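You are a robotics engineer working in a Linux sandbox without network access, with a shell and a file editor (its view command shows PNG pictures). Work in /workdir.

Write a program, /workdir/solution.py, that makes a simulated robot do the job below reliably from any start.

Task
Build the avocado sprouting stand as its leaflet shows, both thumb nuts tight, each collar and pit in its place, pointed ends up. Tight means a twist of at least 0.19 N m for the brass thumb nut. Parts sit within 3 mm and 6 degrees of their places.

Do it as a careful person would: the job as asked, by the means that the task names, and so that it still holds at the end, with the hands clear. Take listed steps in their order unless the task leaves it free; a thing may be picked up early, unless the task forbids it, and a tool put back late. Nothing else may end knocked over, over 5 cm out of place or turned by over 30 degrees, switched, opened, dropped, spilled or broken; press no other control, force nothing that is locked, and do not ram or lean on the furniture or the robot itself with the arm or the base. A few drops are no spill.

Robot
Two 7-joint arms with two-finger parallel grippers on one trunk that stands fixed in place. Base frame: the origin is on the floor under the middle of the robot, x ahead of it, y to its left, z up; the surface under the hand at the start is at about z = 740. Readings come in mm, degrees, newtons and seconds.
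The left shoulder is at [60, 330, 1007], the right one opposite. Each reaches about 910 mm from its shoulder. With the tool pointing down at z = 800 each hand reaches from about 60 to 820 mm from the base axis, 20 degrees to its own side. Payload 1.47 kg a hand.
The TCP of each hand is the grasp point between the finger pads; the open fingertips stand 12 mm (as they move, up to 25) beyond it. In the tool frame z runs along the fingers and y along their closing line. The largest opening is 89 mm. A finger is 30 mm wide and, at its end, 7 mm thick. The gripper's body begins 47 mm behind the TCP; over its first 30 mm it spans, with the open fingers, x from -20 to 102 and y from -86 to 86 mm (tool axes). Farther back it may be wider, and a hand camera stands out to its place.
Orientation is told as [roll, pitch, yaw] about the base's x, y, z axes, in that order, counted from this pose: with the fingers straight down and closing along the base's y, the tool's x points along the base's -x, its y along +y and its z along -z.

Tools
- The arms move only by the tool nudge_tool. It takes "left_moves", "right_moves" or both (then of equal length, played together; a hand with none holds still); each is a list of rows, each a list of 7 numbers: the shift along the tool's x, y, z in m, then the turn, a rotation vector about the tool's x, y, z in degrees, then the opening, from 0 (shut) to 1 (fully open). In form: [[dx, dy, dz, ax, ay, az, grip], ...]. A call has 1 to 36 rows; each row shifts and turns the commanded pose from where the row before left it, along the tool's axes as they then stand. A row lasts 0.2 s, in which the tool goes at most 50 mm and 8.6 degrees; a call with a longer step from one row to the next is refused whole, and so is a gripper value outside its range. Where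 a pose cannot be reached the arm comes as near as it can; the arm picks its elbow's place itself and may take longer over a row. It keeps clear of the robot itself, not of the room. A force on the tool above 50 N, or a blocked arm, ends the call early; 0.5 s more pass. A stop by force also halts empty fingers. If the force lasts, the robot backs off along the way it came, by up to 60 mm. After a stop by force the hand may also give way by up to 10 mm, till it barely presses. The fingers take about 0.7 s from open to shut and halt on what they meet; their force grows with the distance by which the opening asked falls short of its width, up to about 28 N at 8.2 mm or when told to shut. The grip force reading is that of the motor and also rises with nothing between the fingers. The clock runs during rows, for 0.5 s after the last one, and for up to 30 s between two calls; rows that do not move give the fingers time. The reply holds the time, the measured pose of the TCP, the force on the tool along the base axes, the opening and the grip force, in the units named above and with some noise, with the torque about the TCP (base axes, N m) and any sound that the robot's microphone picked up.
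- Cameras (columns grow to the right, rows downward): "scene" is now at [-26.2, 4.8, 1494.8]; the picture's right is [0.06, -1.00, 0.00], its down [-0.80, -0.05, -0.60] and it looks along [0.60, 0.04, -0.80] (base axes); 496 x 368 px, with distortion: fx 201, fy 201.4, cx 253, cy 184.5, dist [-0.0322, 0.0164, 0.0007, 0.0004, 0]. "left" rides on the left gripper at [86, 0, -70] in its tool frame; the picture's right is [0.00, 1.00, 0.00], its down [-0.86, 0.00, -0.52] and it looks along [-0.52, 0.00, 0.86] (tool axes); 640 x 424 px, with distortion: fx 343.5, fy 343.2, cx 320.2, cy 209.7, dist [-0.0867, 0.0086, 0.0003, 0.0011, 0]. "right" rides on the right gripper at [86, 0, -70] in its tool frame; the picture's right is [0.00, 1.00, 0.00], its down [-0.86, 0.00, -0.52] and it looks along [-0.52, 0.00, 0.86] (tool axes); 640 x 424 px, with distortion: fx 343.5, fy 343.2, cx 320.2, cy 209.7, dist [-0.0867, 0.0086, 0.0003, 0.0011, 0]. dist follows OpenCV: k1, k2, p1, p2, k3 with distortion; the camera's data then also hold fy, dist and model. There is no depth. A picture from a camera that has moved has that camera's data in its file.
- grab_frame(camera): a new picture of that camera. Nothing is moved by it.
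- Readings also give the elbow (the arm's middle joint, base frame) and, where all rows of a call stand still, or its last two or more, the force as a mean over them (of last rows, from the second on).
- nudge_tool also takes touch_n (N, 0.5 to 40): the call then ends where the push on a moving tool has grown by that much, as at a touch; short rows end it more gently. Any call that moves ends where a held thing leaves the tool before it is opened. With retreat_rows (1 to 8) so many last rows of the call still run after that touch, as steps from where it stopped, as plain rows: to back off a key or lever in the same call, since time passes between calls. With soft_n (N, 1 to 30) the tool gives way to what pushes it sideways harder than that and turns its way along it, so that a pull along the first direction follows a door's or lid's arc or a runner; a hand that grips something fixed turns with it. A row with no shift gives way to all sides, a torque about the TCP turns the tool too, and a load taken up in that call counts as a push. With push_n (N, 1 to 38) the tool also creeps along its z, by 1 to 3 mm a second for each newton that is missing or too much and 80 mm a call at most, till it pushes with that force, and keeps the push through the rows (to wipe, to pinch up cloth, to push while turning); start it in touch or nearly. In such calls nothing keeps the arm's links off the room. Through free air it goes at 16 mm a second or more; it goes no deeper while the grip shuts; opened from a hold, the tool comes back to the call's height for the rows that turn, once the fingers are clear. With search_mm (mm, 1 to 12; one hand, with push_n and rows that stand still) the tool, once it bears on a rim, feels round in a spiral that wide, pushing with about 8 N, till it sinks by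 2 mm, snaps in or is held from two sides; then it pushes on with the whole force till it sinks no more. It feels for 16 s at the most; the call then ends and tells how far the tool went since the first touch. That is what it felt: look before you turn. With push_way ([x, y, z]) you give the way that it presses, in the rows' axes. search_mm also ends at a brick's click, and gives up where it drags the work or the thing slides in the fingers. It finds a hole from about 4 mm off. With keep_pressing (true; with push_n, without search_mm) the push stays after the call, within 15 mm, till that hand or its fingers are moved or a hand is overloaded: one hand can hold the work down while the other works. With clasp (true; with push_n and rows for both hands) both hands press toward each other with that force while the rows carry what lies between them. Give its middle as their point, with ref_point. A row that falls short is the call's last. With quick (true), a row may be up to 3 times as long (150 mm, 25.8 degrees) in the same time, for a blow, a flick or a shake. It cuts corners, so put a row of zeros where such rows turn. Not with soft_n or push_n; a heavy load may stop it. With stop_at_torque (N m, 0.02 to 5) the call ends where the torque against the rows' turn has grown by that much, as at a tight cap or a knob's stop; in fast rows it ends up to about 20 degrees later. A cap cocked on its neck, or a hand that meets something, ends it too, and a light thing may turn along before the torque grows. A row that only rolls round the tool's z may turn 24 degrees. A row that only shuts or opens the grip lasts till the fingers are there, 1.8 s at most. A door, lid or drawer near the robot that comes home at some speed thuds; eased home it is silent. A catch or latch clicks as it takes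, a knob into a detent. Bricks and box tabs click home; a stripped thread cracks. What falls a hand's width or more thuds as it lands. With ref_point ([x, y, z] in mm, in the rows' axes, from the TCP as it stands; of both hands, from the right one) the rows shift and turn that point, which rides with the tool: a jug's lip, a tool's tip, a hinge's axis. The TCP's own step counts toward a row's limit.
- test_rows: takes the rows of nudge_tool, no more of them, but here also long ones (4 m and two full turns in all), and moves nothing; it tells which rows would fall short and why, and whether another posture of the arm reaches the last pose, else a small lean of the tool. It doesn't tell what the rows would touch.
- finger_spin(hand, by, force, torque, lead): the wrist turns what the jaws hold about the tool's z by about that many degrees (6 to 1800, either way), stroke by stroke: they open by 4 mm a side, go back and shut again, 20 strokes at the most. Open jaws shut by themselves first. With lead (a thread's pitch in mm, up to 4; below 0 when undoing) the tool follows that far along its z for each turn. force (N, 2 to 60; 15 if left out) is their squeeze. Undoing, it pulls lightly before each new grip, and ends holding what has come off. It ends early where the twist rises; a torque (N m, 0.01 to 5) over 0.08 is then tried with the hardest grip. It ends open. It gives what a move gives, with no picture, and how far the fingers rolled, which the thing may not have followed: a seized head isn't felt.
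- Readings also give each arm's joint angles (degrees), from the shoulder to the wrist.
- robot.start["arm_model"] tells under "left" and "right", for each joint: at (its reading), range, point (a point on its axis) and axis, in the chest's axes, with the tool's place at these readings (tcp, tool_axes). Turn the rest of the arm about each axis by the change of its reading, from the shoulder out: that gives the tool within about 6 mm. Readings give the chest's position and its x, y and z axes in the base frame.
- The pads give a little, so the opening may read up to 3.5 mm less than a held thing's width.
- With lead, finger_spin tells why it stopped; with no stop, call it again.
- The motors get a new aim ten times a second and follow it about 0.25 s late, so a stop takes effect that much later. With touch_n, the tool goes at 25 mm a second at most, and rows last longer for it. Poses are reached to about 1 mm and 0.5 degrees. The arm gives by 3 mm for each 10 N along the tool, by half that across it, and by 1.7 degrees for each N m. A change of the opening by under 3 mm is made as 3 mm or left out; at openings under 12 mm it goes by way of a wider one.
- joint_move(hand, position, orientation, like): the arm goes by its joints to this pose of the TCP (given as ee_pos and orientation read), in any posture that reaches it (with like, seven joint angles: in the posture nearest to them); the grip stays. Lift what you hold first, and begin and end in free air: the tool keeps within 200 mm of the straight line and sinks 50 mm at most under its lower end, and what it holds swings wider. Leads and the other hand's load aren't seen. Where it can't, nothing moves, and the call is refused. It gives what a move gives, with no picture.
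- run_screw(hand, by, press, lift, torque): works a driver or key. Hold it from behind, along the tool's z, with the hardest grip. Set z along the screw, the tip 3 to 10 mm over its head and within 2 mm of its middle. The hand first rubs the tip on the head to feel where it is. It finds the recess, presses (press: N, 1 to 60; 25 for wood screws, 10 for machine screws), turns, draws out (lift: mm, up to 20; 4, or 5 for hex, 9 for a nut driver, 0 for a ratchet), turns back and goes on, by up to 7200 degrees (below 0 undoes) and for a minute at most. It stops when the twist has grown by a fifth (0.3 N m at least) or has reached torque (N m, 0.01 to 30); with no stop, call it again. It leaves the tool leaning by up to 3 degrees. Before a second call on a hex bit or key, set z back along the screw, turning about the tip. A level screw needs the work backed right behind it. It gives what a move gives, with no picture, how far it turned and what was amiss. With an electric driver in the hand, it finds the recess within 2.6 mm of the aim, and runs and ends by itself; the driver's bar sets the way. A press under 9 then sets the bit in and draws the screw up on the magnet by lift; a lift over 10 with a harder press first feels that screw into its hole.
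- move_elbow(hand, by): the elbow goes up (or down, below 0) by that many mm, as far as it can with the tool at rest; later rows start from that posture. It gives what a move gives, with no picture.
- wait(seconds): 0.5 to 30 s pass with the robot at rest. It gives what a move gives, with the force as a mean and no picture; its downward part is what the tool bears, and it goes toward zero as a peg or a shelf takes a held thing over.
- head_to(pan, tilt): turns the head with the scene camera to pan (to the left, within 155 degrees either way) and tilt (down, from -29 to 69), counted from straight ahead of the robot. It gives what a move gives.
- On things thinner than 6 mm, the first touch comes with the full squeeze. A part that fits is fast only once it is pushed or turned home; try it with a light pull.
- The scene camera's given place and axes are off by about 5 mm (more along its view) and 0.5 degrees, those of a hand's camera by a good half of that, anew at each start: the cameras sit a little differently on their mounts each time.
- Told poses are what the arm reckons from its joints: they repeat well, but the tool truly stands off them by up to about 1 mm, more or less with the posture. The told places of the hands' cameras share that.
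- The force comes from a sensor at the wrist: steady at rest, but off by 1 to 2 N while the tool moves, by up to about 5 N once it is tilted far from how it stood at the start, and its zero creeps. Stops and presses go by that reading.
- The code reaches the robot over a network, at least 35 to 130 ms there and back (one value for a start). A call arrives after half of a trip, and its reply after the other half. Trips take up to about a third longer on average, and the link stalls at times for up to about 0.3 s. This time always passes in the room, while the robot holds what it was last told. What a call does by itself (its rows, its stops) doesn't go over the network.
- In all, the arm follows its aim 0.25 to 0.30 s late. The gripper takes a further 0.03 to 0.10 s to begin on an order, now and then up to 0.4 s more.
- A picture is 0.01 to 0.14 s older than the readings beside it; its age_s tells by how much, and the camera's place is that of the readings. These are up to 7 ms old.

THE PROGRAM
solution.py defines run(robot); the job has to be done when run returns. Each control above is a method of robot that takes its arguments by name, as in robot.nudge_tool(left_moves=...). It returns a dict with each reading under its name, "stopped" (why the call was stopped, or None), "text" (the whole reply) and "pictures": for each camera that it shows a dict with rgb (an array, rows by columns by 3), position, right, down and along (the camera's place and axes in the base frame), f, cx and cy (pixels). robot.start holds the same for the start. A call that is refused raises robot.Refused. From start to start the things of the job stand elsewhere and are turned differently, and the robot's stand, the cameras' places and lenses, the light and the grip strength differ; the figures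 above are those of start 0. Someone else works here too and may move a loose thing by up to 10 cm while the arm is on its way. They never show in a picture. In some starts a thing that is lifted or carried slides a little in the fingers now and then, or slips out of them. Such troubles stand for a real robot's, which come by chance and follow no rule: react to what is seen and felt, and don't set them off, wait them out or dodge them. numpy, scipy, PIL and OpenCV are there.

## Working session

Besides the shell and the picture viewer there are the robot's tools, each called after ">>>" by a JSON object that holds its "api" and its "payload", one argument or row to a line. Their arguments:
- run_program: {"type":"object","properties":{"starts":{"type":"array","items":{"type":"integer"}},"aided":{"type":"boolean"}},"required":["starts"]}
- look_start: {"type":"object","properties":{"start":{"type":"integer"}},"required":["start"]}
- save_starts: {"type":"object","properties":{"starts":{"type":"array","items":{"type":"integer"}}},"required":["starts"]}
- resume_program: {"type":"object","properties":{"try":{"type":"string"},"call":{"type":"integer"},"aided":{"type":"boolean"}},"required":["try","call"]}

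Start 0 reads:
time_s: 0.0
left_ee_pos: [438.6, 147.9, 1025.8]
left_orientation: [0.1, 0.0, 0.1]
left_ft_force: [0.0, 0.0, 0.0]
left_moment: [0.0, 0.0, 0.0]
left_gripper_width: 88.7
left_grasp_force: 0.1
left_joint angles: [40.1, -11.5, -13.1, 119.1, -2.8, 72.1, -151.9]
left_elbow: [61.0, 344.0, 1304.0]
right_ee_pos: [456.7, -199.5, 1005.8]
right_orientation: [0.0, -0.1, 0.0]
right_ft_force: [0.0, 0.0, 0.0]
right_moment: [0.0, 0.0, 0.0]
right_gripper_width: 88.7
right_grasp_force: 0.0
right_joint angles: [96.5, -33.4, -64.4, 120.9, -30.6, 77.0, -136.0]
right_elbow: [123.0, -466.1, 1263.9]
chest position: [-0.0, -0.2, 1007.0]
chest axes: [[1.0, 0.0004, 0.0], [-0.0004, 1.0, 0.0], [0.0, 0.0, 1.0]]
head pan, tilt: [3.6, 53.4]
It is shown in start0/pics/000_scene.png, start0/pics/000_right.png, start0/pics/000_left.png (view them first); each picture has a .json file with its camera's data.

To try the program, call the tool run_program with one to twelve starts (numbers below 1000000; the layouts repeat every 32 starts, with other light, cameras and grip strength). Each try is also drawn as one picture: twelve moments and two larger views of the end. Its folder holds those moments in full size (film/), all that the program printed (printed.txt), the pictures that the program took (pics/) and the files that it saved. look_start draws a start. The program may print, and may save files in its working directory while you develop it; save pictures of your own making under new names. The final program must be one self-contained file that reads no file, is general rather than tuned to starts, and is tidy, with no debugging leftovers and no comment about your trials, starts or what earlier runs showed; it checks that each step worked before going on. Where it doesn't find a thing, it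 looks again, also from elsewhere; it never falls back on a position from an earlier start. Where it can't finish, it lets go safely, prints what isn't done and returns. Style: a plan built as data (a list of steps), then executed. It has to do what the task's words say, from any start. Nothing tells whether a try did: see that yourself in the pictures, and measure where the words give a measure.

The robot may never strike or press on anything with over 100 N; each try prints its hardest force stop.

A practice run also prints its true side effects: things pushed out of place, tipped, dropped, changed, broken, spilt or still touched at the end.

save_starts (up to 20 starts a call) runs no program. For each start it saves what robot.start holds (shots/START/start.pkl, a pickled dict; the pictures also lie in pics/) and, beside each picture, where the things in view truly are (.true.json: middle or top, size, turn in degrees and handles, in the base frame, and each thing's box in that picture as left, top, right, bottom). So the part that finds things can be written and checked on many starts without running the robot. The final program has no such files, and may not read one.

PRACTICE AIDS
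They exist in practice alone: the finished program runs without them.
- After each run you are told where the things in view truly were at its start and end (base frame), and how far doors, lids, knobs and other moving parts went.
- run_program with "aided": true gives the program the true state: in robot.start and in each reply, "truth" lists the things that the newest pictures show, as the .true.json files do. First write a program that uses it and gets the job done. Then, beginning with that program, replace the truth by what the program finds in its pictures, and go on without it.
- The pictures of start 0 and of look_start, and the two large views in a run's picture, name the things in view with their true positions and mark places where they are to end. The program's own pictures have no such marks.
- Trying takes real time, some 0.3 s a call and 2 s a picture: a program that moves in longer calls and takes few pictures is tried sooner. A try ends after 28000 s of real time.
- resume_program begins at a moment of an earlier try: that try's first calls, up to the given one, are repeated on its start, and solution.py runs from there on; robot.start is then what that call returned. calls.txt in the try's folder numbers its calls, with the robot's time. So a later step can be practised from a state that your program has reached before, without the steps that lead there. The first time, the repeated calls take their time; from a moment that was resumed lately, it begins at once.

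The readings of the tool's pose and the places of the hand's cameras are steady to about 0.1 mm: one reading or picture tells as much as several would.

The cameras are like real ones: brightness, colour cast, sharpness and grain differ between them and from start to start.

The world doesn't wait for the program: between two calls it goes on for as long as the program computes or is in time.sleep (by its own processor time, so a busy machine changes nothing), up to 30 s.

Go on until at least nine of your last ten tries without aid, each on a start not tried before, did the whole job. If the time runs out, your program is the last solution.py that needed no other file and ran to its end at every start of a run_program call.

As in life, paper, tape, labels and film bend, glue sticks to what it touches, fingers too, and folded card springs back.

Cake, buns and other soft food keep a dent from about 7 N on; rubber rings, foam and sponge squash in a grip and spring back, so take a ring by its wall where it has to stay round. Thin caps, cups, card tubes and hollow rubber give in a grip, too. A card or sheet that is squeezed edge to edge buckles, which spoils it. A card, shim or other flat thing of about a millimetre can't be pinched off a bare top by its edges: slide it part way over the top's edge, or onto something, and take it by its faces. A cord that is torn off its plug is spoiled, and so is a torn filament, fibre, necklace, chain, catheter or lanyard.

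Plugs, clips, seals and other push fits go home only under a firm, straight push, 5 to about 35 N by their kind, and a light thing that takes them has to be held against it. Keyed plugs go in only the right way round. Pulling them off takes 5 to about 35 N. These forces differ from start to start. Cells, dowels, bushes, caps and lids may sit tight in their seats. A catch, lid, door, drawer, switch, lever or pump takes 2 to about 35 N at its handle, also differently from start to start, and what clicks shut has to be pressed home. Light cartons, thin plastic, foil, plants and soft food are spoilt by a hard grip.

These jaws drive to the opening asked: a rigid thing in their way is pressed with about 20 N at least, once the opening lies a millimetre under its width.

```bash
cd /workdir; ls -laR . | head -50; cat start0/pics/*.json; nproc; python3 -c "import cv2, scipy, numpy; print(cv2.__version__, scipy.__version__, numpy.__version__)"
```

```text
.:
total 16
drwxr-xr-x  4 agent agent 4096 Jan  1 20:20 .
drwxr-xr-x 22 root  root  4096 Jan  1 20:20 ..
drwxr-xr-x  2 agent agent 4096 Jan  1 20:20 pics
drwxr-xr-x  3 agent agent 4096 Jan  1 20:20 start0

./pics:
total 8
drwxr-xr-x 2 agent agent 4096 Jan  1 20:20 .
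drwxr-xr-x 4 agent agent 4096 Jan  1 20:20 ..

./start0:
total 12
drwxr-xr-x 3 agent agent 4096 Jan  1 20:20 .
drwxr-xr-x 4 agent agent 4096 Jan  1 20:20 ..
drwxr-xr-x 2 agent agent 4096 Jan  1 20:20 pics

./start0/pics:
total 1012
drwxr-xr-x 2 agent agent   4096 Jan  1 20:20 .
drwxr-xr-x 3 agent agent   4096 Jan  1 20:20 ..
-rw-r--r-- 1 agent agent    270 Jan  1  1970 000_left.json
-rw-r--r-- 1 agent agent 370118 Jan  1  1970 000_left.png
-rw-r--r-- 1 agent agent    272 Jan  1  1970 000_right.json
-rw-r--r-- 1 agent agent 360130 Jan  1  1970 000_right.png
-rw-r--r-- 1 agent agent    271 Jan  1  1970 000_scene.json
-rw-r--r-- 1 agent agent 281657 Jan  1  1970 000_scene.png
{"position": [353.2, 146.3, 1096.6], "right": [-0.0011, 1.0, 0.001], "down": [0.8561, 0.0005, 0.5168], "along": [0.5168, 0.0014, -0.8561], "f": 343.5, "cx": 320.2, "cy": 209.7, "fy": 343.2, "dist": [-0.0867, 0.0086, 0.0003, 0.0011, 0], "model": "radial", "age_s": 0.056}{"position": [370.4, -200.0, 1075.3], "right": [0.0003, 1.0, 0.0007], "down": [0.8556, -0.0006, 0.5175], "along": [0.5175, 0.0004, -0.8557], "f": 343.5, "cx": 320.2, "cy": 209.7, "fy": 343.2, "dist": [-0.0867, 0.0086, 0.0003, 0.0011, 0], "model": "radial", "age_s": 0.039}{"position": [-26.2, 4.8, 1494.8], "right": [0.0639, -0.998, 0.0], "down": [-0.8009, -0.0513, -0.5966], "along": [0.5954, 0.0381, -0.8025], "f": 201.0, "cx": 253.0, "cy": 184.5, "fy": 201.4, "dist": [-0.0322, 0.0164, 0.0007, 0.0004, 0], "model": "radial", "age_s": 0.047}2
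4.12.0 1.16.1 2.3.5
```

View /workdir/start0/pics/000_scene.png

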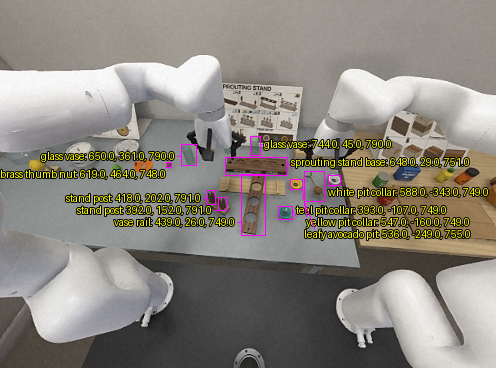

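View /workdir/start0/pics/000_right.png

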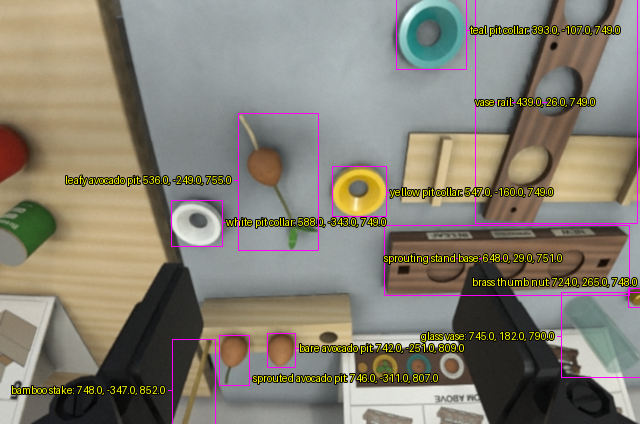

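View /workdir/start0/pics/000_left.png

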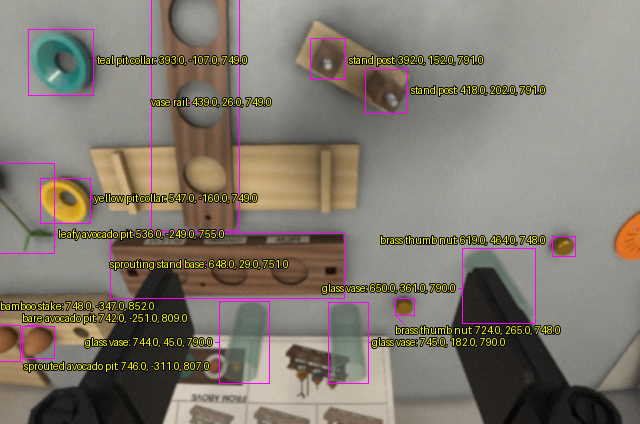

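>>> {"api": "save_starts", "payload": {
  "starts": [0,1,2,3,4,5,6,7,8,9,10,11,12,13,14,15]
}}

```text
shots/0: start.pkl, pics/000_scene.true.json, pics/000_right.true.json, pics/000_left.true.json
shots/1: start.pkl, pics/000_scene.true.json, pics/000_right.true.json, pics/000_left.true.json
shots/2: start.pkl, pics/000_scene.true.json, pics/000_right.true.json, pics/000_left.true.json
shots/3: start.pkl, pics/000_scene.true.json, pics/000_right.true.json, pics/000_left.true.json
shots/4: start.pkl, pics/000_scene.true.json, pics/000_right.true.json, pics/000_left.true.json
shots/5: start.pkl, pics/000_scene.true.json, pics/000_right.true.json, pics/000_left.true.json
shots/6: start.pkl, pics/000_scene.true.json, pics/000_right.true.json, pics/000_left.true.json
shots/7: start.pkl, pics/000_scene.true.json, pics/000_right.true.json, pics/000_left.true.json
shots/8: start.pkl, pics/000_scene.true.json, pics/000_right.true.json, pics/000_left.true.json
shots/9: start.pkl, pics/000_scene.true.json, pics/000_right.true.json, pics/000_left.true.json
shots/10: start.pkl, pics/000_scene.true.json, pics/000_right.true.json, pics/000_left.true.json
shots/11: start.pkl, pics/000_scene.true.json, pics/000_right.true.json, pics/000_left.true.json
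shots/12: start.pkl, pics/000_scene.true.json, pics/000_right.true.json, pics/000_left.true.json
shots/13: start.pkl, pics/000_scene.true.json, pics/000_right.true.json, pics/000_left.true.json
shots/14: start.pkl, pics/000_scene.true.json, pics/000_right.true.json, pics/000_left.true.json
shots/15: start.pkl, pics/000_scene.true.json, pics/000_right.true.json, pics/000_left.true.json
```

>>> {"api": "look_start", "payload": {
  "start": 1
}}

```text
time_s: 0.0
left_ee_pos: [431.6, 166.4, 1018.9]
left_orientation: [0.0, 0.0, 0.0]
left_ft_force: [0.0, 0.0, 0.0]
left_moment: [0.0, 0.0, 0.0]
left_gripper_width: 88.8
left_grasp_force: 0.0
left_joint angles: [39.4, -14.3, -14.1, 122.8, -3.6, 71.1, -153.1]
left_elbow: [50.0, 354.0, 1303.8]
right_ee_pos: [417.2, -199.1, 1070.9]
right_orientation: [0.0, -0.2, 0.3]
right_ft_force: [0.0, 0.0, 0.0]
right_moment: [0.0, 0.0, 0.0]
right_gripper_width: 88.8
right_grasp_force: 0.0
right_joint angles: [80.7, -31.2, -46.2, 118.2, -22.2, 84.8, -139.2]
right_elbow: [77.8, -454.8, 1275.8]
chest position: [0.3, -0.1, 1007.0]
chest axes: [[1.0, 0.0004, 0.0], [-0.0004, 1.0, 0.0], [0.0, 0.0, 1.0]]
head pan, tilt: [1.9, 53.2]
pictures: runs/002_start1/pics/000_scene.png, runs/002_start1/pics/000_right.png, runs/002_start1/pics/000_left.png
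```

```bash
cd /workdir; ls shots/0 shots/0/pics; cat shots/0/pics/000_scene.true.json; echo; python3 -c "
import pickle
s=pickle.load(open('shots/0/start.pkl','rb'))
for k,v in s.items():
    if k=='pictures':
        for c,p in v.items(): print(c,{a:(b if a!='rgb' else b.shape) for a,b in p.items()})
    else: print(k,':',v)
"
```

```text
shots/0:
pics
start.pkl

shots/0/pics:
000_left.json
000_left.png
000_left.true.json
000_right.json
000_right.png
000_right.true.json
000_scene.json
000_scene.png
000_scene.true.json
{"time_s": 0.0, "things": [{"name": "sprouting stand base", "centre": [648.0, 29.0, 751.0], "size": [294.0, 84.0, 22.0], "yaw": -89.0, "tilt": 0, "foot_top_z": [740.0, 762.0], "box": [225, 157, 287, 175]}, {"name": "stand post", "centre": [418.0, 202.0, 791.0], "size": [20.0, 20.0, 92.0], "yaw": -118.0, "tilt": 0, "foot_top_z": [745.0, 837.0], "box": [207, 190, 215, 204]}, {"name": "stand post", "centre": [392.0, 152.0, 791.0], "size": [20.0, 20.0, 92.0], "yaw": -118.0, "tilt": 0, "foot_top_z": [745.0, 837.0], "box": [218, 197, 226, 210]}, {"name": "vase rail", "centre": [439.0, 26.0, 749.0], "size": [290.0, 60.0, 9.0], "yaw": 175.0, "tilt": 2, "foot_top_z": [740.0, 758.0], "box": [241, 174, 265, 235]}, {"name": "glass vase", "centre": [650.0, 361.0, 790.0], "size": [46.0, 46.0, 100.0], "yaw": 98.0, "tilt": 0, "foot_top_z": [740.0, 840.0], "box": [181, 144, 196, 165]}, {"name": "white pit collar", "centre": [588.0, -343.0, 749.0], "size": [56.0, 56.0, 18.0], "yaw": -146.0, "tilt": 0, "foot_top_z": [740.0, 758.0], "box": [328, 175, 340, 185]}, {"name": "bare avocado pit", "centre": [742.0, -251.0, 809.0], "size": [35.0, 35.0, 43.0], "yaw": -87.0, "tilt": 0, "foot_top_z": [787.0, 830.0]}, {"name": "glass vase", "centre": [744.0, 45.0, 790.0], "size": [46.0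, 46.0, 100.0], "yaw": 136.0, "tilt": 0, "foot_top_z": [740.0, 840.0], "box": [250, 136, 260, 155]}, {"name": "teal pit collar", "centre": [393.0, -107.0, 749.0], "size": [56.0, 56.0, 18.0], "yaw": -110.0, "tilt": 0, "foot_top_z": [740.0, 758.0], "box": [278, 206, 292, 219]}, {"name": "sprouted avocado pit", "centre": [746.0, -311.0, 807.0], "size": [35.0, 35.0, 91.0], "yaw": -87.0, "tilt": 0, "foot_top_z": [761.0, 852.0]}, {"name": "glass vase", "centre": [745.0, 182.0, 790.0], "size": [46.0, 46.0, 100.0], "yaw": 75.0, "tilt": 0, "foot_top_z": [740.0, 840.0]}, {"name": "yellow pit collar", "centre": [547.0, -160.0, 749.0], "size": [56.0, 56.0, 18.0], "yaw": -99.0, "tilt": 0, "foot_top_z": [740.0, 758.0], "box": [290, 179, 302, 189]}, {"name": "leafy avocado pit", "centre": [536.0, -249.0, 755.0], "size": [40.0, 35.0, 158.0], "yaw": 111.0, "tilt": 93, "foot_top_z": [725.0, 785.0], "box": [304, 171, 324, 201]}, {"name": "bamboo stake", "centre": [748.0, -347.0, 852.0], "size": [6.0, 6.0, 200.0], "yaw": -87.0, "tilt": 0, "foot_top_z": [752.0, 952.0]}, {"name": "brass thumb nut", "centre": [619.0, 464.0, 748.0], "size": [24.0, 24.0, 16.0], "yaw": -163.0, "tilt": 0, "foot_top_z": [740.0, 756.0], "box": [166, 162, 171, 167]}, {"name": "brass thumb nut", "centre": [724.0, 265.0, 748.0], "size": [24.0, 24.0, 16.0], "yaw": -159.0, "tilt": 0, "foot_top_z": [740.0, 756.0]}]}
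stopped : None
text : time_s: 0.0
left_ee_pos: [438.6, 147.9, 1025.8]
left_orientation: [0.1, 0.0, 0.1]
left_ft_force: [0.0, 0.0, 0.0]
left_moment: [0.0, 0.0, 0.0]
left_gripper_width: 88.7
left_grasp_force: 0.1
left_joint angles: [40.1, -11.5, -13.1, 119.1, -2.8, 72.1, -151.9]
left_elbow: [61.0, 344.0, 1304.0]
right_ee_pos: [456.7, -199.5, 1005.8]
right_orientation: [0.0, -0.1, 0.0]
right_ft_force: [0.0, 0.0, 0.0]
right_moment: [0.0, 0.0, 0.0]
right_gripper_width: 88.7
right_grasp_force: 0.0
right_joint angles: [96.5, -33.4, -64.4, 120.9, -30.6, 77.0, -136.0]
right_elbow: [123.0, -466.1, 1263.9]
chest position: [-0.0, -0.2, 1007.0]
chest axes: [[1.0, 0.0004, 0.0], [-0.0004, 1.0, 0.0], [0.0, 0.0, 1.0]]
head pan, tilt: [3.6, 53.4]
time_s : 0.0
left_ee_pos : [438.6, 147.9, 1025.8]
left_orientation : [0.1, 0.0, 0.1]
left_ft_force : [0.0, 0.0, 0.0]
left_moment : [0.0, 0.0, 0.0]
left_gripper_width : 88.7
left_grasp_force : 0.1
left_joint angles : [40.1, -11.5, -13.1, 119.1, -2.8, 72.1, -151.9]
left_elbow : [61.0, 344.0, 1304.0]
right_ee_pos : [456.7, -199.5, 1005.8]
right_orientation : [0.0, -0.1, 0.0]
right_ft_force : [0.0, 0.0, 0.0]
right_moment : [0.0, 0.0, 0.0]
right_gripper_width : 88.7
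right_grasp_force : 0.0
right_joint angles : [96.5, -33.4, -64.4, 120.9, -30.6, 77.0, -136.0]
right_elbow : [123.0, -466.1, 1263.9]
chest position : [-0.0, -0.2, 1007.0]
chest axes : [[1.0, 0.0004, 0.0], [-0.0004, 1.0, 0.0], [0.0, 0.0, 1.0]]
head pan, tilt : [3.6, 53.4]
scene {'position': array([ -26.2,    4.8, 1494.8]), 'right': array([ 0.0639, -0.998 ,  0.    ]), 'down': array([-0.8009, -0.0513, -0.5966]), 'along': array([ 0.5954,  0.0381, -0.8025]), 'f': 201.0, 'cx': 253.0, 'cy': 184.5, 'fy': 201.4, 'dist': array([-0.0322,  0.0164,  0.0007,  0.0004,  0.    ]), 'model': 'radial', 'age_s': 0.047, 'rgb': (368, 496, 3)}
right {'position': array([ 370.4, -200. , 1075.3]), 'right': array([3.e-04, 1.e+00, 7.e-04]), 'down': array([ 8.556e-01, -6.000e-04,  5.175e-01]), 'along': array([ 5.175e-01,  4.000e-04, -8.557e-01]), 'f': 343.5, 'cx': 320.2, 'cy': 209.7, 'fy': 343.2, 'dist': array([-0.0867,  0.0086,  0.0003,  0.0011,  0.    ]), 'model': 'radial', 'age_s': 0.039, 'rgb': (424, 640, 3)}
left {'position': array([ 353.2,  146.3, 1096.6]), 'right': array([-0.0011,  1.    ,  0.001 ]), 'down': array([8.561e-01, 5.000e-04, 5.168e-01]), 'along': array([ 0.5168,  0.0014, -0.8561]), 'f': 343.5, 'cx': 320.2, 'cy': 209.7, 'fy': 343.2, 'dist': array([-0.0867,  0.0086,  0.0003,  0.0011,  0.    ]), 'model': 'radial', 'age_s': 0.056, 'rgb': (424, 640, 3)}
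arm_model : {'left': {'at': [40.07, -11.45, -13.11, 119.09, -2.76, 72.12, -151.89], 'range': [[-175.0, 175.0], [-116.0, 118.0], [-175.0, 175.0], [-3.0, 181.0], [-175.0, 175.0], [-95.0, 178.0], [-175.0, 175.0]], 'point': [[60.0, 330.0, 0.0], [60.0, 330.0, 0.0], [15.5, 367.5, 287.2], [61.5, 344.3, 297.3], [371.9, 183.1, 265.6], [371.9, 183.1, 265.6], [438.9, 147.4, 168.6]], 'axis': [[0.0, 0.0, -1.0], [0.6438, 0.7652, 0.0], [0.152, -0.1278, -0.9801], [0.4568, 0.8884, -0.0451], [-0.8398, 0.4474, 0.3076], [0.4704, 0.8824, 0.0008], [0.0001, -0.0009, 1.0]], 'slides': [False, False, False, False, False, False, False], 'tcp': [438.9, 147.6, 18.8], 'tool_axes': [[-1.0, -0.0008, 0.0001], [-0.0008, 1.0, 0.0009], [-0.0001, 0.0009, -1.0]]}, 'right': {'at': [96.48, -33.39, -64.37, 120.86, -30.62, 77.0, -136.05], 'range': [[-175.0, 175.0], [-116.0, 118.0], [-175.0, 175.0], [-3.0, 181.0], [-175.0, 175.0], [-95.0, 178.0], [-175.0, 175.0]], 'point': [[60.0, -330.0, 0.0], [60.0, -330.0, 0.0], [78.2, -490.2, 244.6], [123.1, -466.0, 257.1], [401.7, -252.6, 245.4], [401.7, -252.6, 245.4], [456.5, -199.9, 148.5]], 'axis': [[0.0, 0.0, 1.0], [-0.9936, -0.1128, 0.0], [0.0621, -0.5468, 0.8349], [-0.5147, 0.6992, 0.4962], [0.7022, 0.6759, -0.2239], [-0.6935, 0.7204, -0.0003], [0.0009, 0.0004, -1.0]], 'slides': [False, False, False, False, False, False, False], 'tcp': [456.7, -199.8, -1.3], 'tool_axes': [[-1.0, 0.0007, -0.0009], [0.0007, 1.0, 0.0004], [0.0009, 0.0004, -1.0]]}}
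```

View /workdir/runs/002_start1/pics/000_scene.png

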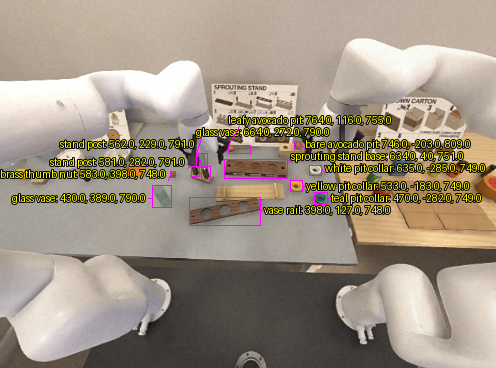

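```bash
cd /workdir; cat > tools_summ.py <<'E'
import json,glob,sys
for s in map(int,sys.argv[1:]):
    th={}
    for c in ['scene','left','right']:
        for t in json.load(open(f'shots/{s}/pics/000_{c}.true.json'))['things']:
            th[(t['name'],tuple(t['centre']))]=t
    print('---',s)
    for k in sorted(th):
        t=th[k]; print(f"  {t['name']:24s}",t['centre'],t['size'],t['yaw'],t['tilt'],t['foot_top_z'],{a:b for a,b in t.items() if a not in ('name','centre','size','yaw','tilt','foot_top_z','box')})
E
python3 tools_summ.py 0 1 2 3 4 5 6 7
python3 -c "
import cv2,numpy as np
ims=[cv2.resize(cv2.imread(f'shots/{s}/pics/000_scene.png')[60:270,90:410],None,fx=2,fy=2,interpolation=cv2.INTER_CUBIC) for s in range(9)]
cv2.imwrite('pics/m.png',np.vstack([np.hstack(ims[i*3:i*3+3]) for i in range(3)]))
"
```

```text
--- 0
  bamboo stake             [748.0, -347.0, 852.0] [6.0, 6.0, 200.0] -87.0 0 [752.0, 952.0] {}
  bare avocado pit         [742.0, -251.0, 809.0] [35.0, 35.0, 43.0] -87.0 0 [787.0, 830.0] {}
  brass thumb nut          [619.0, 464.0, 748.0] [24.0, 24.0, 16.0] -163.0 0 [740.0, 756.0] {}
  brass thumb nut          [724.0, 265.0, 748.0] [24.0, 24.0, 16.0] -159.0 0 [740.0, 756.0] {}
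  glass vase               [650.0, 361.0, 790.0] [46.0, 46.0, 100.0] 98.0 0 [740.0, 840.0] {}
  glass vase               [744.0, 45.0, 790.0] [46.0, 46.0, 100.0] 136.0 0 [740.0, 840.0] {}
  glass vase               [745.0, 182.0, 790.0] [46.0, 46.0, 100.0] 75.0 0 [740.0, 840.0] {}
  leafy avocado pit        [536.0, -249.0, 755.0] [40.0, 35.0, 158.0] 111.0 93 [725.0, 785.0] {}
  sprouted avocado pit     [746.0, -311.0, 807.0] [35.0, 35.0, 91.0] -87.0 0 [761.0, 852.0] {}
  sprouting stand base     [648.0, 29.0, 751.0] [294.0, 84.0, 22.0] -89.0 0 [740.0, 762.0] {}
  stand post               [392.0, 152.0, 791.0] [20.0, 20.0, 92.0] -118.0 0 [745.0, 837.0] {}
  stand post               [418.0, 202.0, 791.0] [20.0, 20.0, 92.0] -118.0 0 [745.0, 837.0] {}
  teal pit collar          [393.0, -107.0, 749.0] [56.0, 56.0, 18.0] -110.0 0 [740.0, 758.0] {}
  vase rail                [439.0, 26.0, 749.0] [290.0, 60.0, 9.0] 175.0 2 [740.0, 758.0] {}
  white pit collar         [588.0, -343.0, 749.0] [56.0, 56.0, 18.0] -146.0 0 [740.0, 758.0] {}
  yellow pit collar        [547.0, -160.0, 749.0] [56.0, 56.0, 18.0] -99.0 0 [740.0, 758.0] {}
--- 1
  bamboo stake             [748.0, -299.0, 852.0] [6.0, 6.0, 200.0] -89.0 0 [752.0, 952.0] {}
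  bare avocado pit         [746.0, -203.0, 809.0] [35.0, 35.0, 43.0] -89.0 0 [787.0, 830.0] {}
  brass thumb nut          [583.0, 398.0, 748.0] [24.0, 24.0, 16.0] 37.0 0 [740.0, 756.0] {}
  brass thumb nut          [675.0, 335.0, 748.0] [24.0, 24.0, 16.0] -171.0 0 [740.0, 756.0] {}
  glass vase               [430.0, 389.0, 790.0] [46.0, 46.0, 100.0] -139.0 0 [740.0, 840.0] {}
  glass vase               [664.0, 272.0, 790.0] [46.0, 46.0, 100.0] -86.0 0 [740.0, 840.0] {}
  glass vase               [756.0, 279.0, 790.0] [46.0, 46.0, 100.0] -4.0 0 [740.0, 840.0] {}
  leafy avocado pit        [764.0, 116.0, 755.0] [40.0, 35.0, 158.0] 2.0 93 [725.0, 785.0] {}
  sprouted avocado pit     [747.0, -263.0, 807.0] [35.0, 35.0, 91.0] -89.0 0 [761.0, 852.0] {}
  sprouting stand base     [634.0, 4.0, 751.0] [294.0, 84.0, 22.0] -91.0 0 [740.0, 762.0] {}
  stand post               [562.0, 229.0, 791.0] [20.0, 20.0, 92.0] -109.0 0 [745.0, 837.0] {}
  stand post               [581.0, 282.0, 791.0] [20.0, 20.0, 92.0] -109.0 0 [745.0, 837.0] {}
  teal pit collar          [470.0, -282.0, 749.0] [56.0, 56.0, 18.0] 123.0 0 [740.0, 758.0] {}
  vase rail                [398.0, 127.0, 748.0] [290.0, 60.0, 9.0] -75.0 3 [740.0, 755.0] {}
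  white pit collar         [635.0, -285.0, 749.0] [56.0, 56.0, 18.0] 156.0 0 [740.0, 758.0] {}
  yellow pit collar        [533.0, -183.0, 749.0] [56.0, 56.0, 18.0] -114.0 0 [740.0, 758.0] {}
--- 2
  bamboo stake             [714.0, -385.0, 852.0] [6.0, 6.0, 200.0] -97.0 0 [752.0, 952.0] {}
  bare avocado pit         [725.0, -290.0, 809.0] [35.0, 35.0, 43.0] -97.0 0 [787.0, 830.0] {}
  brass thumb nut          [339.0, 282.0, 748.0] [24.0, 24.0, 16.0] 26.0 0 [740.0, 756.0] {}
  brass thumb nut          [591.0, 221.0, 748.0] [24.0, 24.0, 16.0] -116.0 0 [740.0, 756.0] {}
  glass vase               [402.0, 127.0, 790.0] [46.0, 46.0, 100.0] 54.0 0 [740.0, 840.0] {}
  glass vase               [599.0, 292.0, 790.0] [46.0, 46.0, 100.0] -170.0 0 [740.0, 840.0] {}
  glass vase               [785.0, 279.0, 790.0] [46.0, 46.0, 100.0] -165.0 0 [740.0, 840.0] {}
  leafy avocado pit        [499.0, -266.0, 758.0] [40.0, 35.0, 158.0] 141.0 93 [727.0, 789.0] {}
  sprouted avocado pit     [718.0, -350.0, 807.0] [35.0, 35.0, 91.0] -97.0 0 [761.0, 852.0] {}
  sprouting stand base     [649.0, -10.0, 751.0] [294.0, 84.0, 22.0] -89.0 0 [740.0, 762.0] {}
  stand post               [513.0, 182.0, 791.0] [20.0, 20.0, 92.0] -99.0 0 [745.0, 837.0] {}
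  stand post               [522.0, 237.0, 791.0] [20.0, 20.0, 92.0] -99.0 0 [745.0, 837.0] {}
  teal pit collar          [565.0, -316.0, 749.0] [56.0, 56.0, 18.0] 146.0 0 [740.0, 758.0] {}
  vase rail                [442.0, -61.0, 755.0] [290.0, 60.0, 9.0] -58.0 7 [740.0, 771.0] {}
  white pit collar         [484.0, -372.0, 749.0] [56.0, 56.0, 18.0] -95.0 0 [740.0, 758.0] {}
  yellow pit collar        [745.0, -149.0, 749.0] [56.0, 56.0, 18.0] 92.0 0 [740.0, 758.0] {}
--- 3
  bamboo stake             [728.0, -260.0, 852.0] [6.0, 6.0, 200.0] -82.0 0 [752.0, 952.0] {}
  bare avocado pit         [714.0, -165.0, 809.0] [35.0, 35.0, 43.0] -82.0 0 [787.0, 830.0] {}
  brass thumb nut          [351.0, 293.0, 748.0] [24.0, 24.0, 16.0] 144.0 0 [740.0, 756.0] {}
  brass thumb nut          [373.0, 401.0, 748.0] [24.0, 24.0, 16.0] 57.0 0 [740.0, 756.0] {}
  glass vase               [676.0, 318.0, 790.0] [46.0, 46.0, 100.0] 26.0 0 [740.0, 840.0] {}
  glass vase               [752.0, 290.0, 790.0] [46.0, 46.0, 100.0] -86.0 0 [740.0, 840.0] {}
  glass vase               [752.0, 417.0, 790.0] [46.0, 46.0, 100.0] -106.0 0 [740.0, 840.0] {}
  leafy avocado pit        [728.0, 155.0, 764.0] [40.0, 35.0, 158.0] 69.0 90 [745.0, 783.0] {}
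  sprouted avocado pit     [722.0, -224.0, 807.0] [35.0, 35.0, 91.0] -82.0 0 [761.0, 852.0] {}
  sprouting stand base     [646.0, 90.0, 751.0] [294.0, 84.0, 22.0] -90.0 0 [740.0, 762.0] {}
  stand post               [544.0, 323.0, 791.0] [20.0, 20.0, 92.0] -90.0 0 [745.0, 837.0] {}
  stand post               [544.0, 379.0, 791.0] [20.0, 20.0, 92.0] -90.0 0 [745.0, 837.0] {}
  teal pit collar          [629.0, -187.0, 749.0] [56.0, 56.0, 18.0] 179.0 0 [740.0, 758.0] {}
  vase rail                [479.0, 47.0, 759.0] [290.0, 60.0, 9.0] 103.0 3 [746.0, 773.0] {}
  white pit collar         [610.0, -276.0, 749.0] [56.0, 56.0, 18.0] 22.0 0 [740.0, 758.0] {}
  yellow pit collar        [490.0, -159.0, 749.0] [56.0, 56.0, 18.0] -57.0 0 [740.0, 758.0] {}
--- 4
  bamboo stake             [765.0, -350.0, 852.0] [6.0, 6.0, 200.0] -82.0 0 [752.0, 952.0] {}
  bare avocado pit         [752.0, -255.0, 809.0] [35.0, 35.0, 43.0] -82.0 0 [787.0, 830.0] {}
  brass thumb nut          [602.0, 302.0, 748.0] [24.0, 24.0, 16.0] -5.0 0 [740.0, 756.0] {}
  brass thumb nut          [713.0, 293.0, 748.0] [24.0, 24.0, 16.0] 55.0 0 [740.0, 756.0] {}
  glass vase               [439.0, 89.0, 790.0] [46.0, 46.0, 100.0] -37.0 0 [740.0, 840.0] {}
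  glass vase               [621.0, 214.0, 790.0] [46.0, 46.0, 100.0] -24.0 0 [740.0, 840.0] {}
  glass vase               [641.0, 369.0, 790.0] [46.0, 46.0, 100.0] 147.0 0 [740.0, 840.0] {}
  leafy avocado pit        [789.0, -207.0, 755.0] [40.0, 35.0, 158.0] -159.0 93 [726.0, 785.0] {}
  sprouted avocado pit     [760.0, -315.0, 807.0] [35.0, 35.0, 91.0] -82.0 0 [761.0, 852.0] {}
  sprouting stand base     [637.0, 16.0, 751.0] [294.0, 84.0, 22.0] -87.0 0 [740.0, 762.0] {}
  stand post               [459.0, 179.0, 791.0] [20.0, 20.0, 92.0] -90.0 0 [745.0, 837.0] {}
  stand post               [459.0, 235.0, 791.0] [20.0, 20.0, 92.0] -90.0 0 [745.0, 837.0] {}
  teal pit collar          [642.0, -202.0, 749.0] [56.0, 56.0, 18.0] -55.0 0 [740.0, 758.0] {}
  vase rail                [461.0, -226.0, 744.0] [290.0, 60.0, 9.0] -68.0 0 [740.0, 749.0] {}
  white pit collar         [631.0, -354.0, 749.0] [56.0, 56.0, 18.0] -170.0 0 [740.0, 758.0] {}
  yellow pit collar        [541.0, -235.0, 749.0] [56.0, 56.0, 18.0] -90.0 0 [740.0, 758.0] {}
--- 5
  bamboo stake             [672.0, -379.0, 852.0] [6.0, 6.0, 200.0] -94.0 0 [752.0, 952.0] {}
  bare avocado pit         [678.0, -283.0, 809.0] [35.0, 35.0, 43.0] -94.0 0 [787.0, 830.0] {}
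  brass thumb nut          [396.0, 199.0, 748.0] [24.0, 24.0, 16.0] 111.0 0 [740.0, 756.0] {}
  brass thumb nut          [577.0, 343.0, 748.0] [24.0, 24.0, 16.0] -135.0 0 [740.0, 756.0] {}
  glass vase               [437.0, 69.0, 790.0] [46.0, 46.0, 100.0] 56.0 0 [740.0, 840.0] {}
  glass vase               [620.0, 212.0, 790.0] [46.0, 46.0, 100.0] -35.0 0 [740.0, 840.0] {}
  glass vase               [727.0, 152.0, 790.0] [46.0, 46.0, 100.0] 99.0 0 [740.0, 840.0] {}
  leafy avocado pit        [568.0, -183.0, 758.0] [40.0, 35.0, 158.0] 82.0 89 [737.0, 778.0] {}
  sprouted avocado pit     [675.0, -343.0, 807.0] [35.0, 35.0, 91.0] -94.0 0 [761.0, 852.0] {}
  sprouting stand base     [634.0, 2.0, 751.0] [294.0, 84.0, 22.0] -88.0 0 [740.0, 762.0] {}
  stand post               [535.0, 193.0, 791.0] [20.0, 20.0, 92.0] -97.0 0 [745.0, 837.0] {}
  stand post               [542.0, 249.0, 791.0] [20.0, 20.0, 92.0] -97.0 0 [745.0, 837.0] {}
  teal pit collar          [739.0, -47.0, 749.0] [56.0, 56.0, 18.0] -148.0 0 [740.0, 758.0] {}
  vase rail                [458.0, -188.0, 744.0] [290.0, 60.0, 9.0] -72.0 0 [740.0, 749.0] {}
  white pit collar         [825.0, -295.0, 749.0] [56.0, 56.0, 18.0] 7.0 0 [740.0, 758.0] {}
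  yellow pit collar        [563.0, -318.0, 749.0] [56.0, 56.0, 18.0] -170.0 0 [740.0, 758.0] {}
--- 6
  bamboo stake             [747.0, -383.0, 852.0] [6.0, 6.0, 200.0] -85.0 0 [752.0, 952.0] {}
  bare avocado pit         [740.0, -288.0, 809.0] [35.0, 35.0, 43.0] -85.0 0 [787.0, 830.0] {}
  brass thumb nut          [509.0, 395.0, 748.0] [24.0, 24.0, 16.0] -96.0 0 [740.0, 756.0] {}
  brass thumb nut          [781.0, 253.0, 748.0] [24.0, 24.0, 16.0] 91.0 0 [740.0, 756.0] {}
  glass vase               [624.0, 212.0, 790.0] [46.0, 46.0, 100.0] 31.0 0 [740.0, 840.0] {}
  glass vase               [691.0, 385.0, 790.0] [46.0, 46.0, 100.0] -43.0 0 [740.0, 840.0] {}
  glass vase               [735.0, 105.0, 790.0] [46.0, 46.0, 100.0] 158.0 0 [740.0, 840.0] {}
  leafy avocado pit        [724.0, -91.0, 757.0] [40.0, 35.0, 158.0] -165.0 91 [737.0, 778.0] {}
  sprouted avocado pit     [744.0, -347.0, 807.0] [35.0, 35.0, 91.0] -85.0 0 [761.0, 852.0] {}
  sprouting stand base     [642.0, -5.0, 751.0] [294.0, 84.0, 22.0] -91.0 0 [740.0, 762.0] {}
  stand post               [476.0, 215.0, 791.0] [20.0, 20.0, 92.0] -110.0 0 [745.0, 837.0] {}
  stand post               [495.0, 268.0, 791.0] [20.0, 20.0, 92.0] -110.0 0 [745.0, 837.0] {}
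  teal pit collar          [644.0, -243.0, 749.0] [56.0, 56.0, 18.0] -33.0 0 [740.0, 758.0] {}
  vase rail                [398.0, 145.0, 744.0] [290.0, 60.0, 9.0] -92.0 0 [740.0, 749.0] {}
  white pit collar         [518.0, -229.0, 749.0] [56.0, 56.0, 18.0] 59.0 0 [740.0, 758.0] {}
  yellow pit collar        [501.0, -363.0, 749.0] [56.0, 56.0, 18.0] 158.0 0 [740.0, 758.0] {}
--- 7
  bamboo stake             [700.0, -486.0, 852.0] [6.0, 6.0, 200.0] -100.0 0 [752.0, 952.0] {}
  bare avocado pit         [715.0, -392.0, 809.0] [35.0, 35.0, 43.0] -100.0 0 [787.0, 830.0] {}
  brass thumb nut          [483.0, 262.0, 748.0] [24.0, 24.0, 16.0] -96.0 0 [740.0, 756.0] {}
  brass thumb nut          [589.0, 307.0, 748.0] [24.0, 24.0, 16.0] -73.0 0 [740.0, 756.0] {}
  glass vase               [632.0, 194.0, 790.0] [46.0, 46.0, 100.0] -179.0 0 [740.0, 840.0] {}
  glass vase               [680.0, 72.0, 790.0] [46.0, 46.0, 100.0] -4.0 0 [740.0, 840.0] {}
  glass vase               [721.0, -132.0, 790.0] [46.0, 46.0, 100.0] -54.0 0 [740.0, 840.0] {}
  leafy avocado pit        [788.0, -446.0, 755.0] [40.0, 35.0, 158.0] 10.0 93 [725.0, 785.0] {}
  sprouted avocado pit     [706.0, -451.0, 807.0] [35.0, 35.0, 91.0] -100.0 0 [761.0, 852.0] {}
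  sprouting stand base     [630.0, -124.0, 751.0] [294.0, 84.0, 22.0] -90.0 0 [740.0, 762.0] {}
  stand post               [483.0, 153.0, 791.0] [20.0, 20.0, 92.0] -61.0 0 [745.0, 837.0] {}
  stand post               [511.0, 104.0, 791.0] [20.0, 20.0, 92.0] -61.0 0 [745.0, 837.0] {}
  teal pit collar          [411.0, -205.0, 749.0] [56.0, 56.0, 18.0] 172.0 0 [740.0, 758.0] {}
  vase rail                [439.0, -265.0, 759.0] [290.0, 60.0, 9.0] -76.0 6 [740.0, 778.0] {}
  white pit collar         [526.0, -456.0, 749.0] [56.0, 56.0, 18.0] 1.0 0 [740.0, 758.0] {}
  yellow pit collar        [565.0, -335.0, 749.0] [56.0, 56.0, 18.0] 145.0 0 [740.0, 758.0] {}
```

View /workdir/pics/m.png

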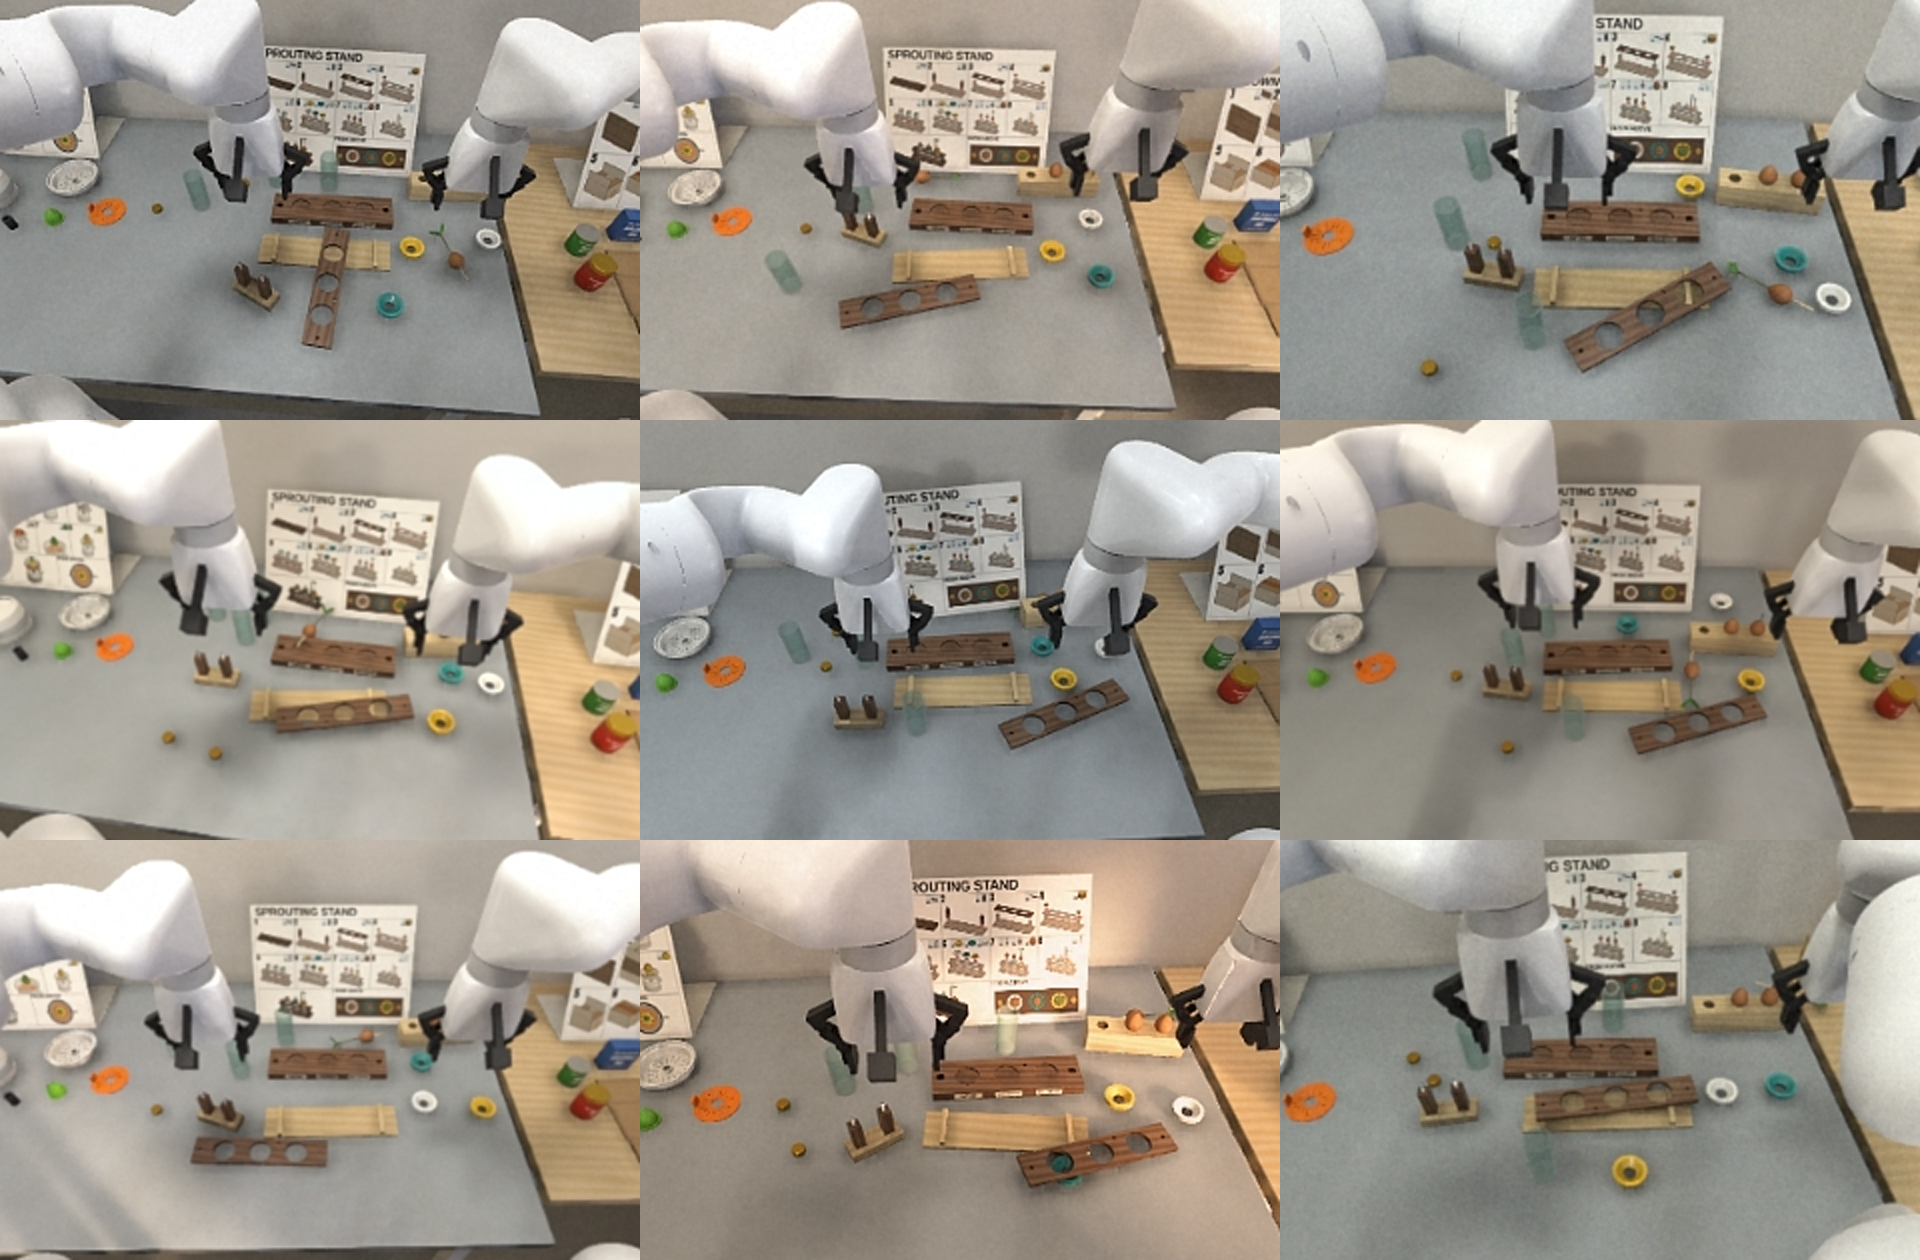

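>>> {"api": "save_starts", "payload": {
  "starts": [16,17,18,19,20,21,22,23,24,25,26,27,28,29,30,31]
}}

```text
shots/16: start.pkl, pics/000_scene.true.json, pics/000_right.true.json, pics/000_left.true.json
shots/17: start.pkl, pics/000_scene.true.json, pics/000_right.true.json, pics/000_left.true.json
shots/18: start.pkl, pics/000_scene.true.json, pics/000_right.true.json, pics/000_left.true.json
shots/19: start.pkl, pics/000_scene.true.json, pics/000_right.true.json, pics/000_left.true.json
shots/20: start.pkl, pics/000_scene.true.json, pics/000_right.true.json, pics/000_left.true.json
shots/21: start.pkl, pics/000_scene.true.json, pics/000_right.true.json, pics/000_left.true.json
shots/22: start.pkl, pics/000_scene.true.json, pics/000_right.true.json, pics/000_left.true.json
shots/23: start.pkl, pics/000_scene.true.json, pics/000_right.true.json, pics/000_left.true.json
shots/24: start.pkl, pics/000_scene.true.json, pics/000_right.true.json, pics/000_left.true.json
shots/25: start.pkl, pics/000_scene.true.json, pics/000_right.true.json, pics/000_left.true.json
shots/26: start.pkl, pics/000_scene.true.json, pics/000_right.true.json, pics/000_left.true.json
shots/27: start.pkl, pics/000_scene.true.json, pics/000_right.true.json, pics/000_left.true.json
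shots/28: start.pkl, pics/000_scene.true.json, pics/000_right.true.json, pics/000_left.true.json
shots/29: start.pkl, pics/000_scene.true.json, pics/000_right.true.json, pics/000_left.true.json
shots/30: start.pkl, pics/000_scene.true.json, pics/000_right.true.json, pics/000_left.true.json
shots/31: start.pkl, pics/000_scene.true.json, pics/000_right.true.json, pics/000_left.true.json
```

```bash
cd /workdir; cat > solution.py <<'E'
import numpy as np, cv2
from scipy.spatial.transform import Rotation as Rot
R0=np.diag([-1.,1,-1])
def pose(r,h):
    return np.array(r[h+'_ee_pos'],float), Rot.from_euler('xyz',r[h+'_orientation'],degrees=True).as_matrix()@R0
def ori(roll,pitch,yaw): return Rot.from_euler('xyz',[roll,pitch,yaw],degrees=True).as_matrix()@R0
class B:
    def __init__(s,robot): s.r=robot; s.last=robot.start
    def go(s,h,p,R,g=1,**k):
        p0,Ra=pose(s.last,h); p=np.array(p,float)
        rv=Rot.from_matrix(Ra.T@R).as_rotvec()
        n=int(max(1,np.ceil(np.linalg.norm(p-p0)/35),np.ceil(np.degrees(np.linalg.norm(rv))/8)))
        rows=[];Rc=Ra
        for i in range(n):
            rows.append(list(Rc.T@(p-p0)/n/1000)+list(np.degrees(rv)/n)+[g]); Rc=Rc@Rot.from_rotvec(rv/n).as_matrix()
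        s.last=s.r.nudge_tool(**{h+'_moves':rows},**k)
        print(s.last['text']); print(list(s.last['pictures']))
        return s.last
def run(robot):
    b=B(robot)
    print([a for a in dir(robot) if not a.startswith('_')])
    t=robot.test_rows(left_moves=[[0,0,0.1,0,0,0,1]]); print(t)
    # camera looking forward at leaflet
    for p,pitch in [([620,30,1000],-35),([700,60,980],-45),([720,120,960],-50),([720,0,960],-50),([720,120,910],-40),([720,0,910],-40)]:
        b.go('left',p,ori(0,pitch,0))
        f=robot.grab_frame(camera='left'); print(f['text'], list(f))
    r=robot.head_to(pan=0,tilt=35); print(r['text'], list(r['pictures']))
E
```

```text
(no output)
```

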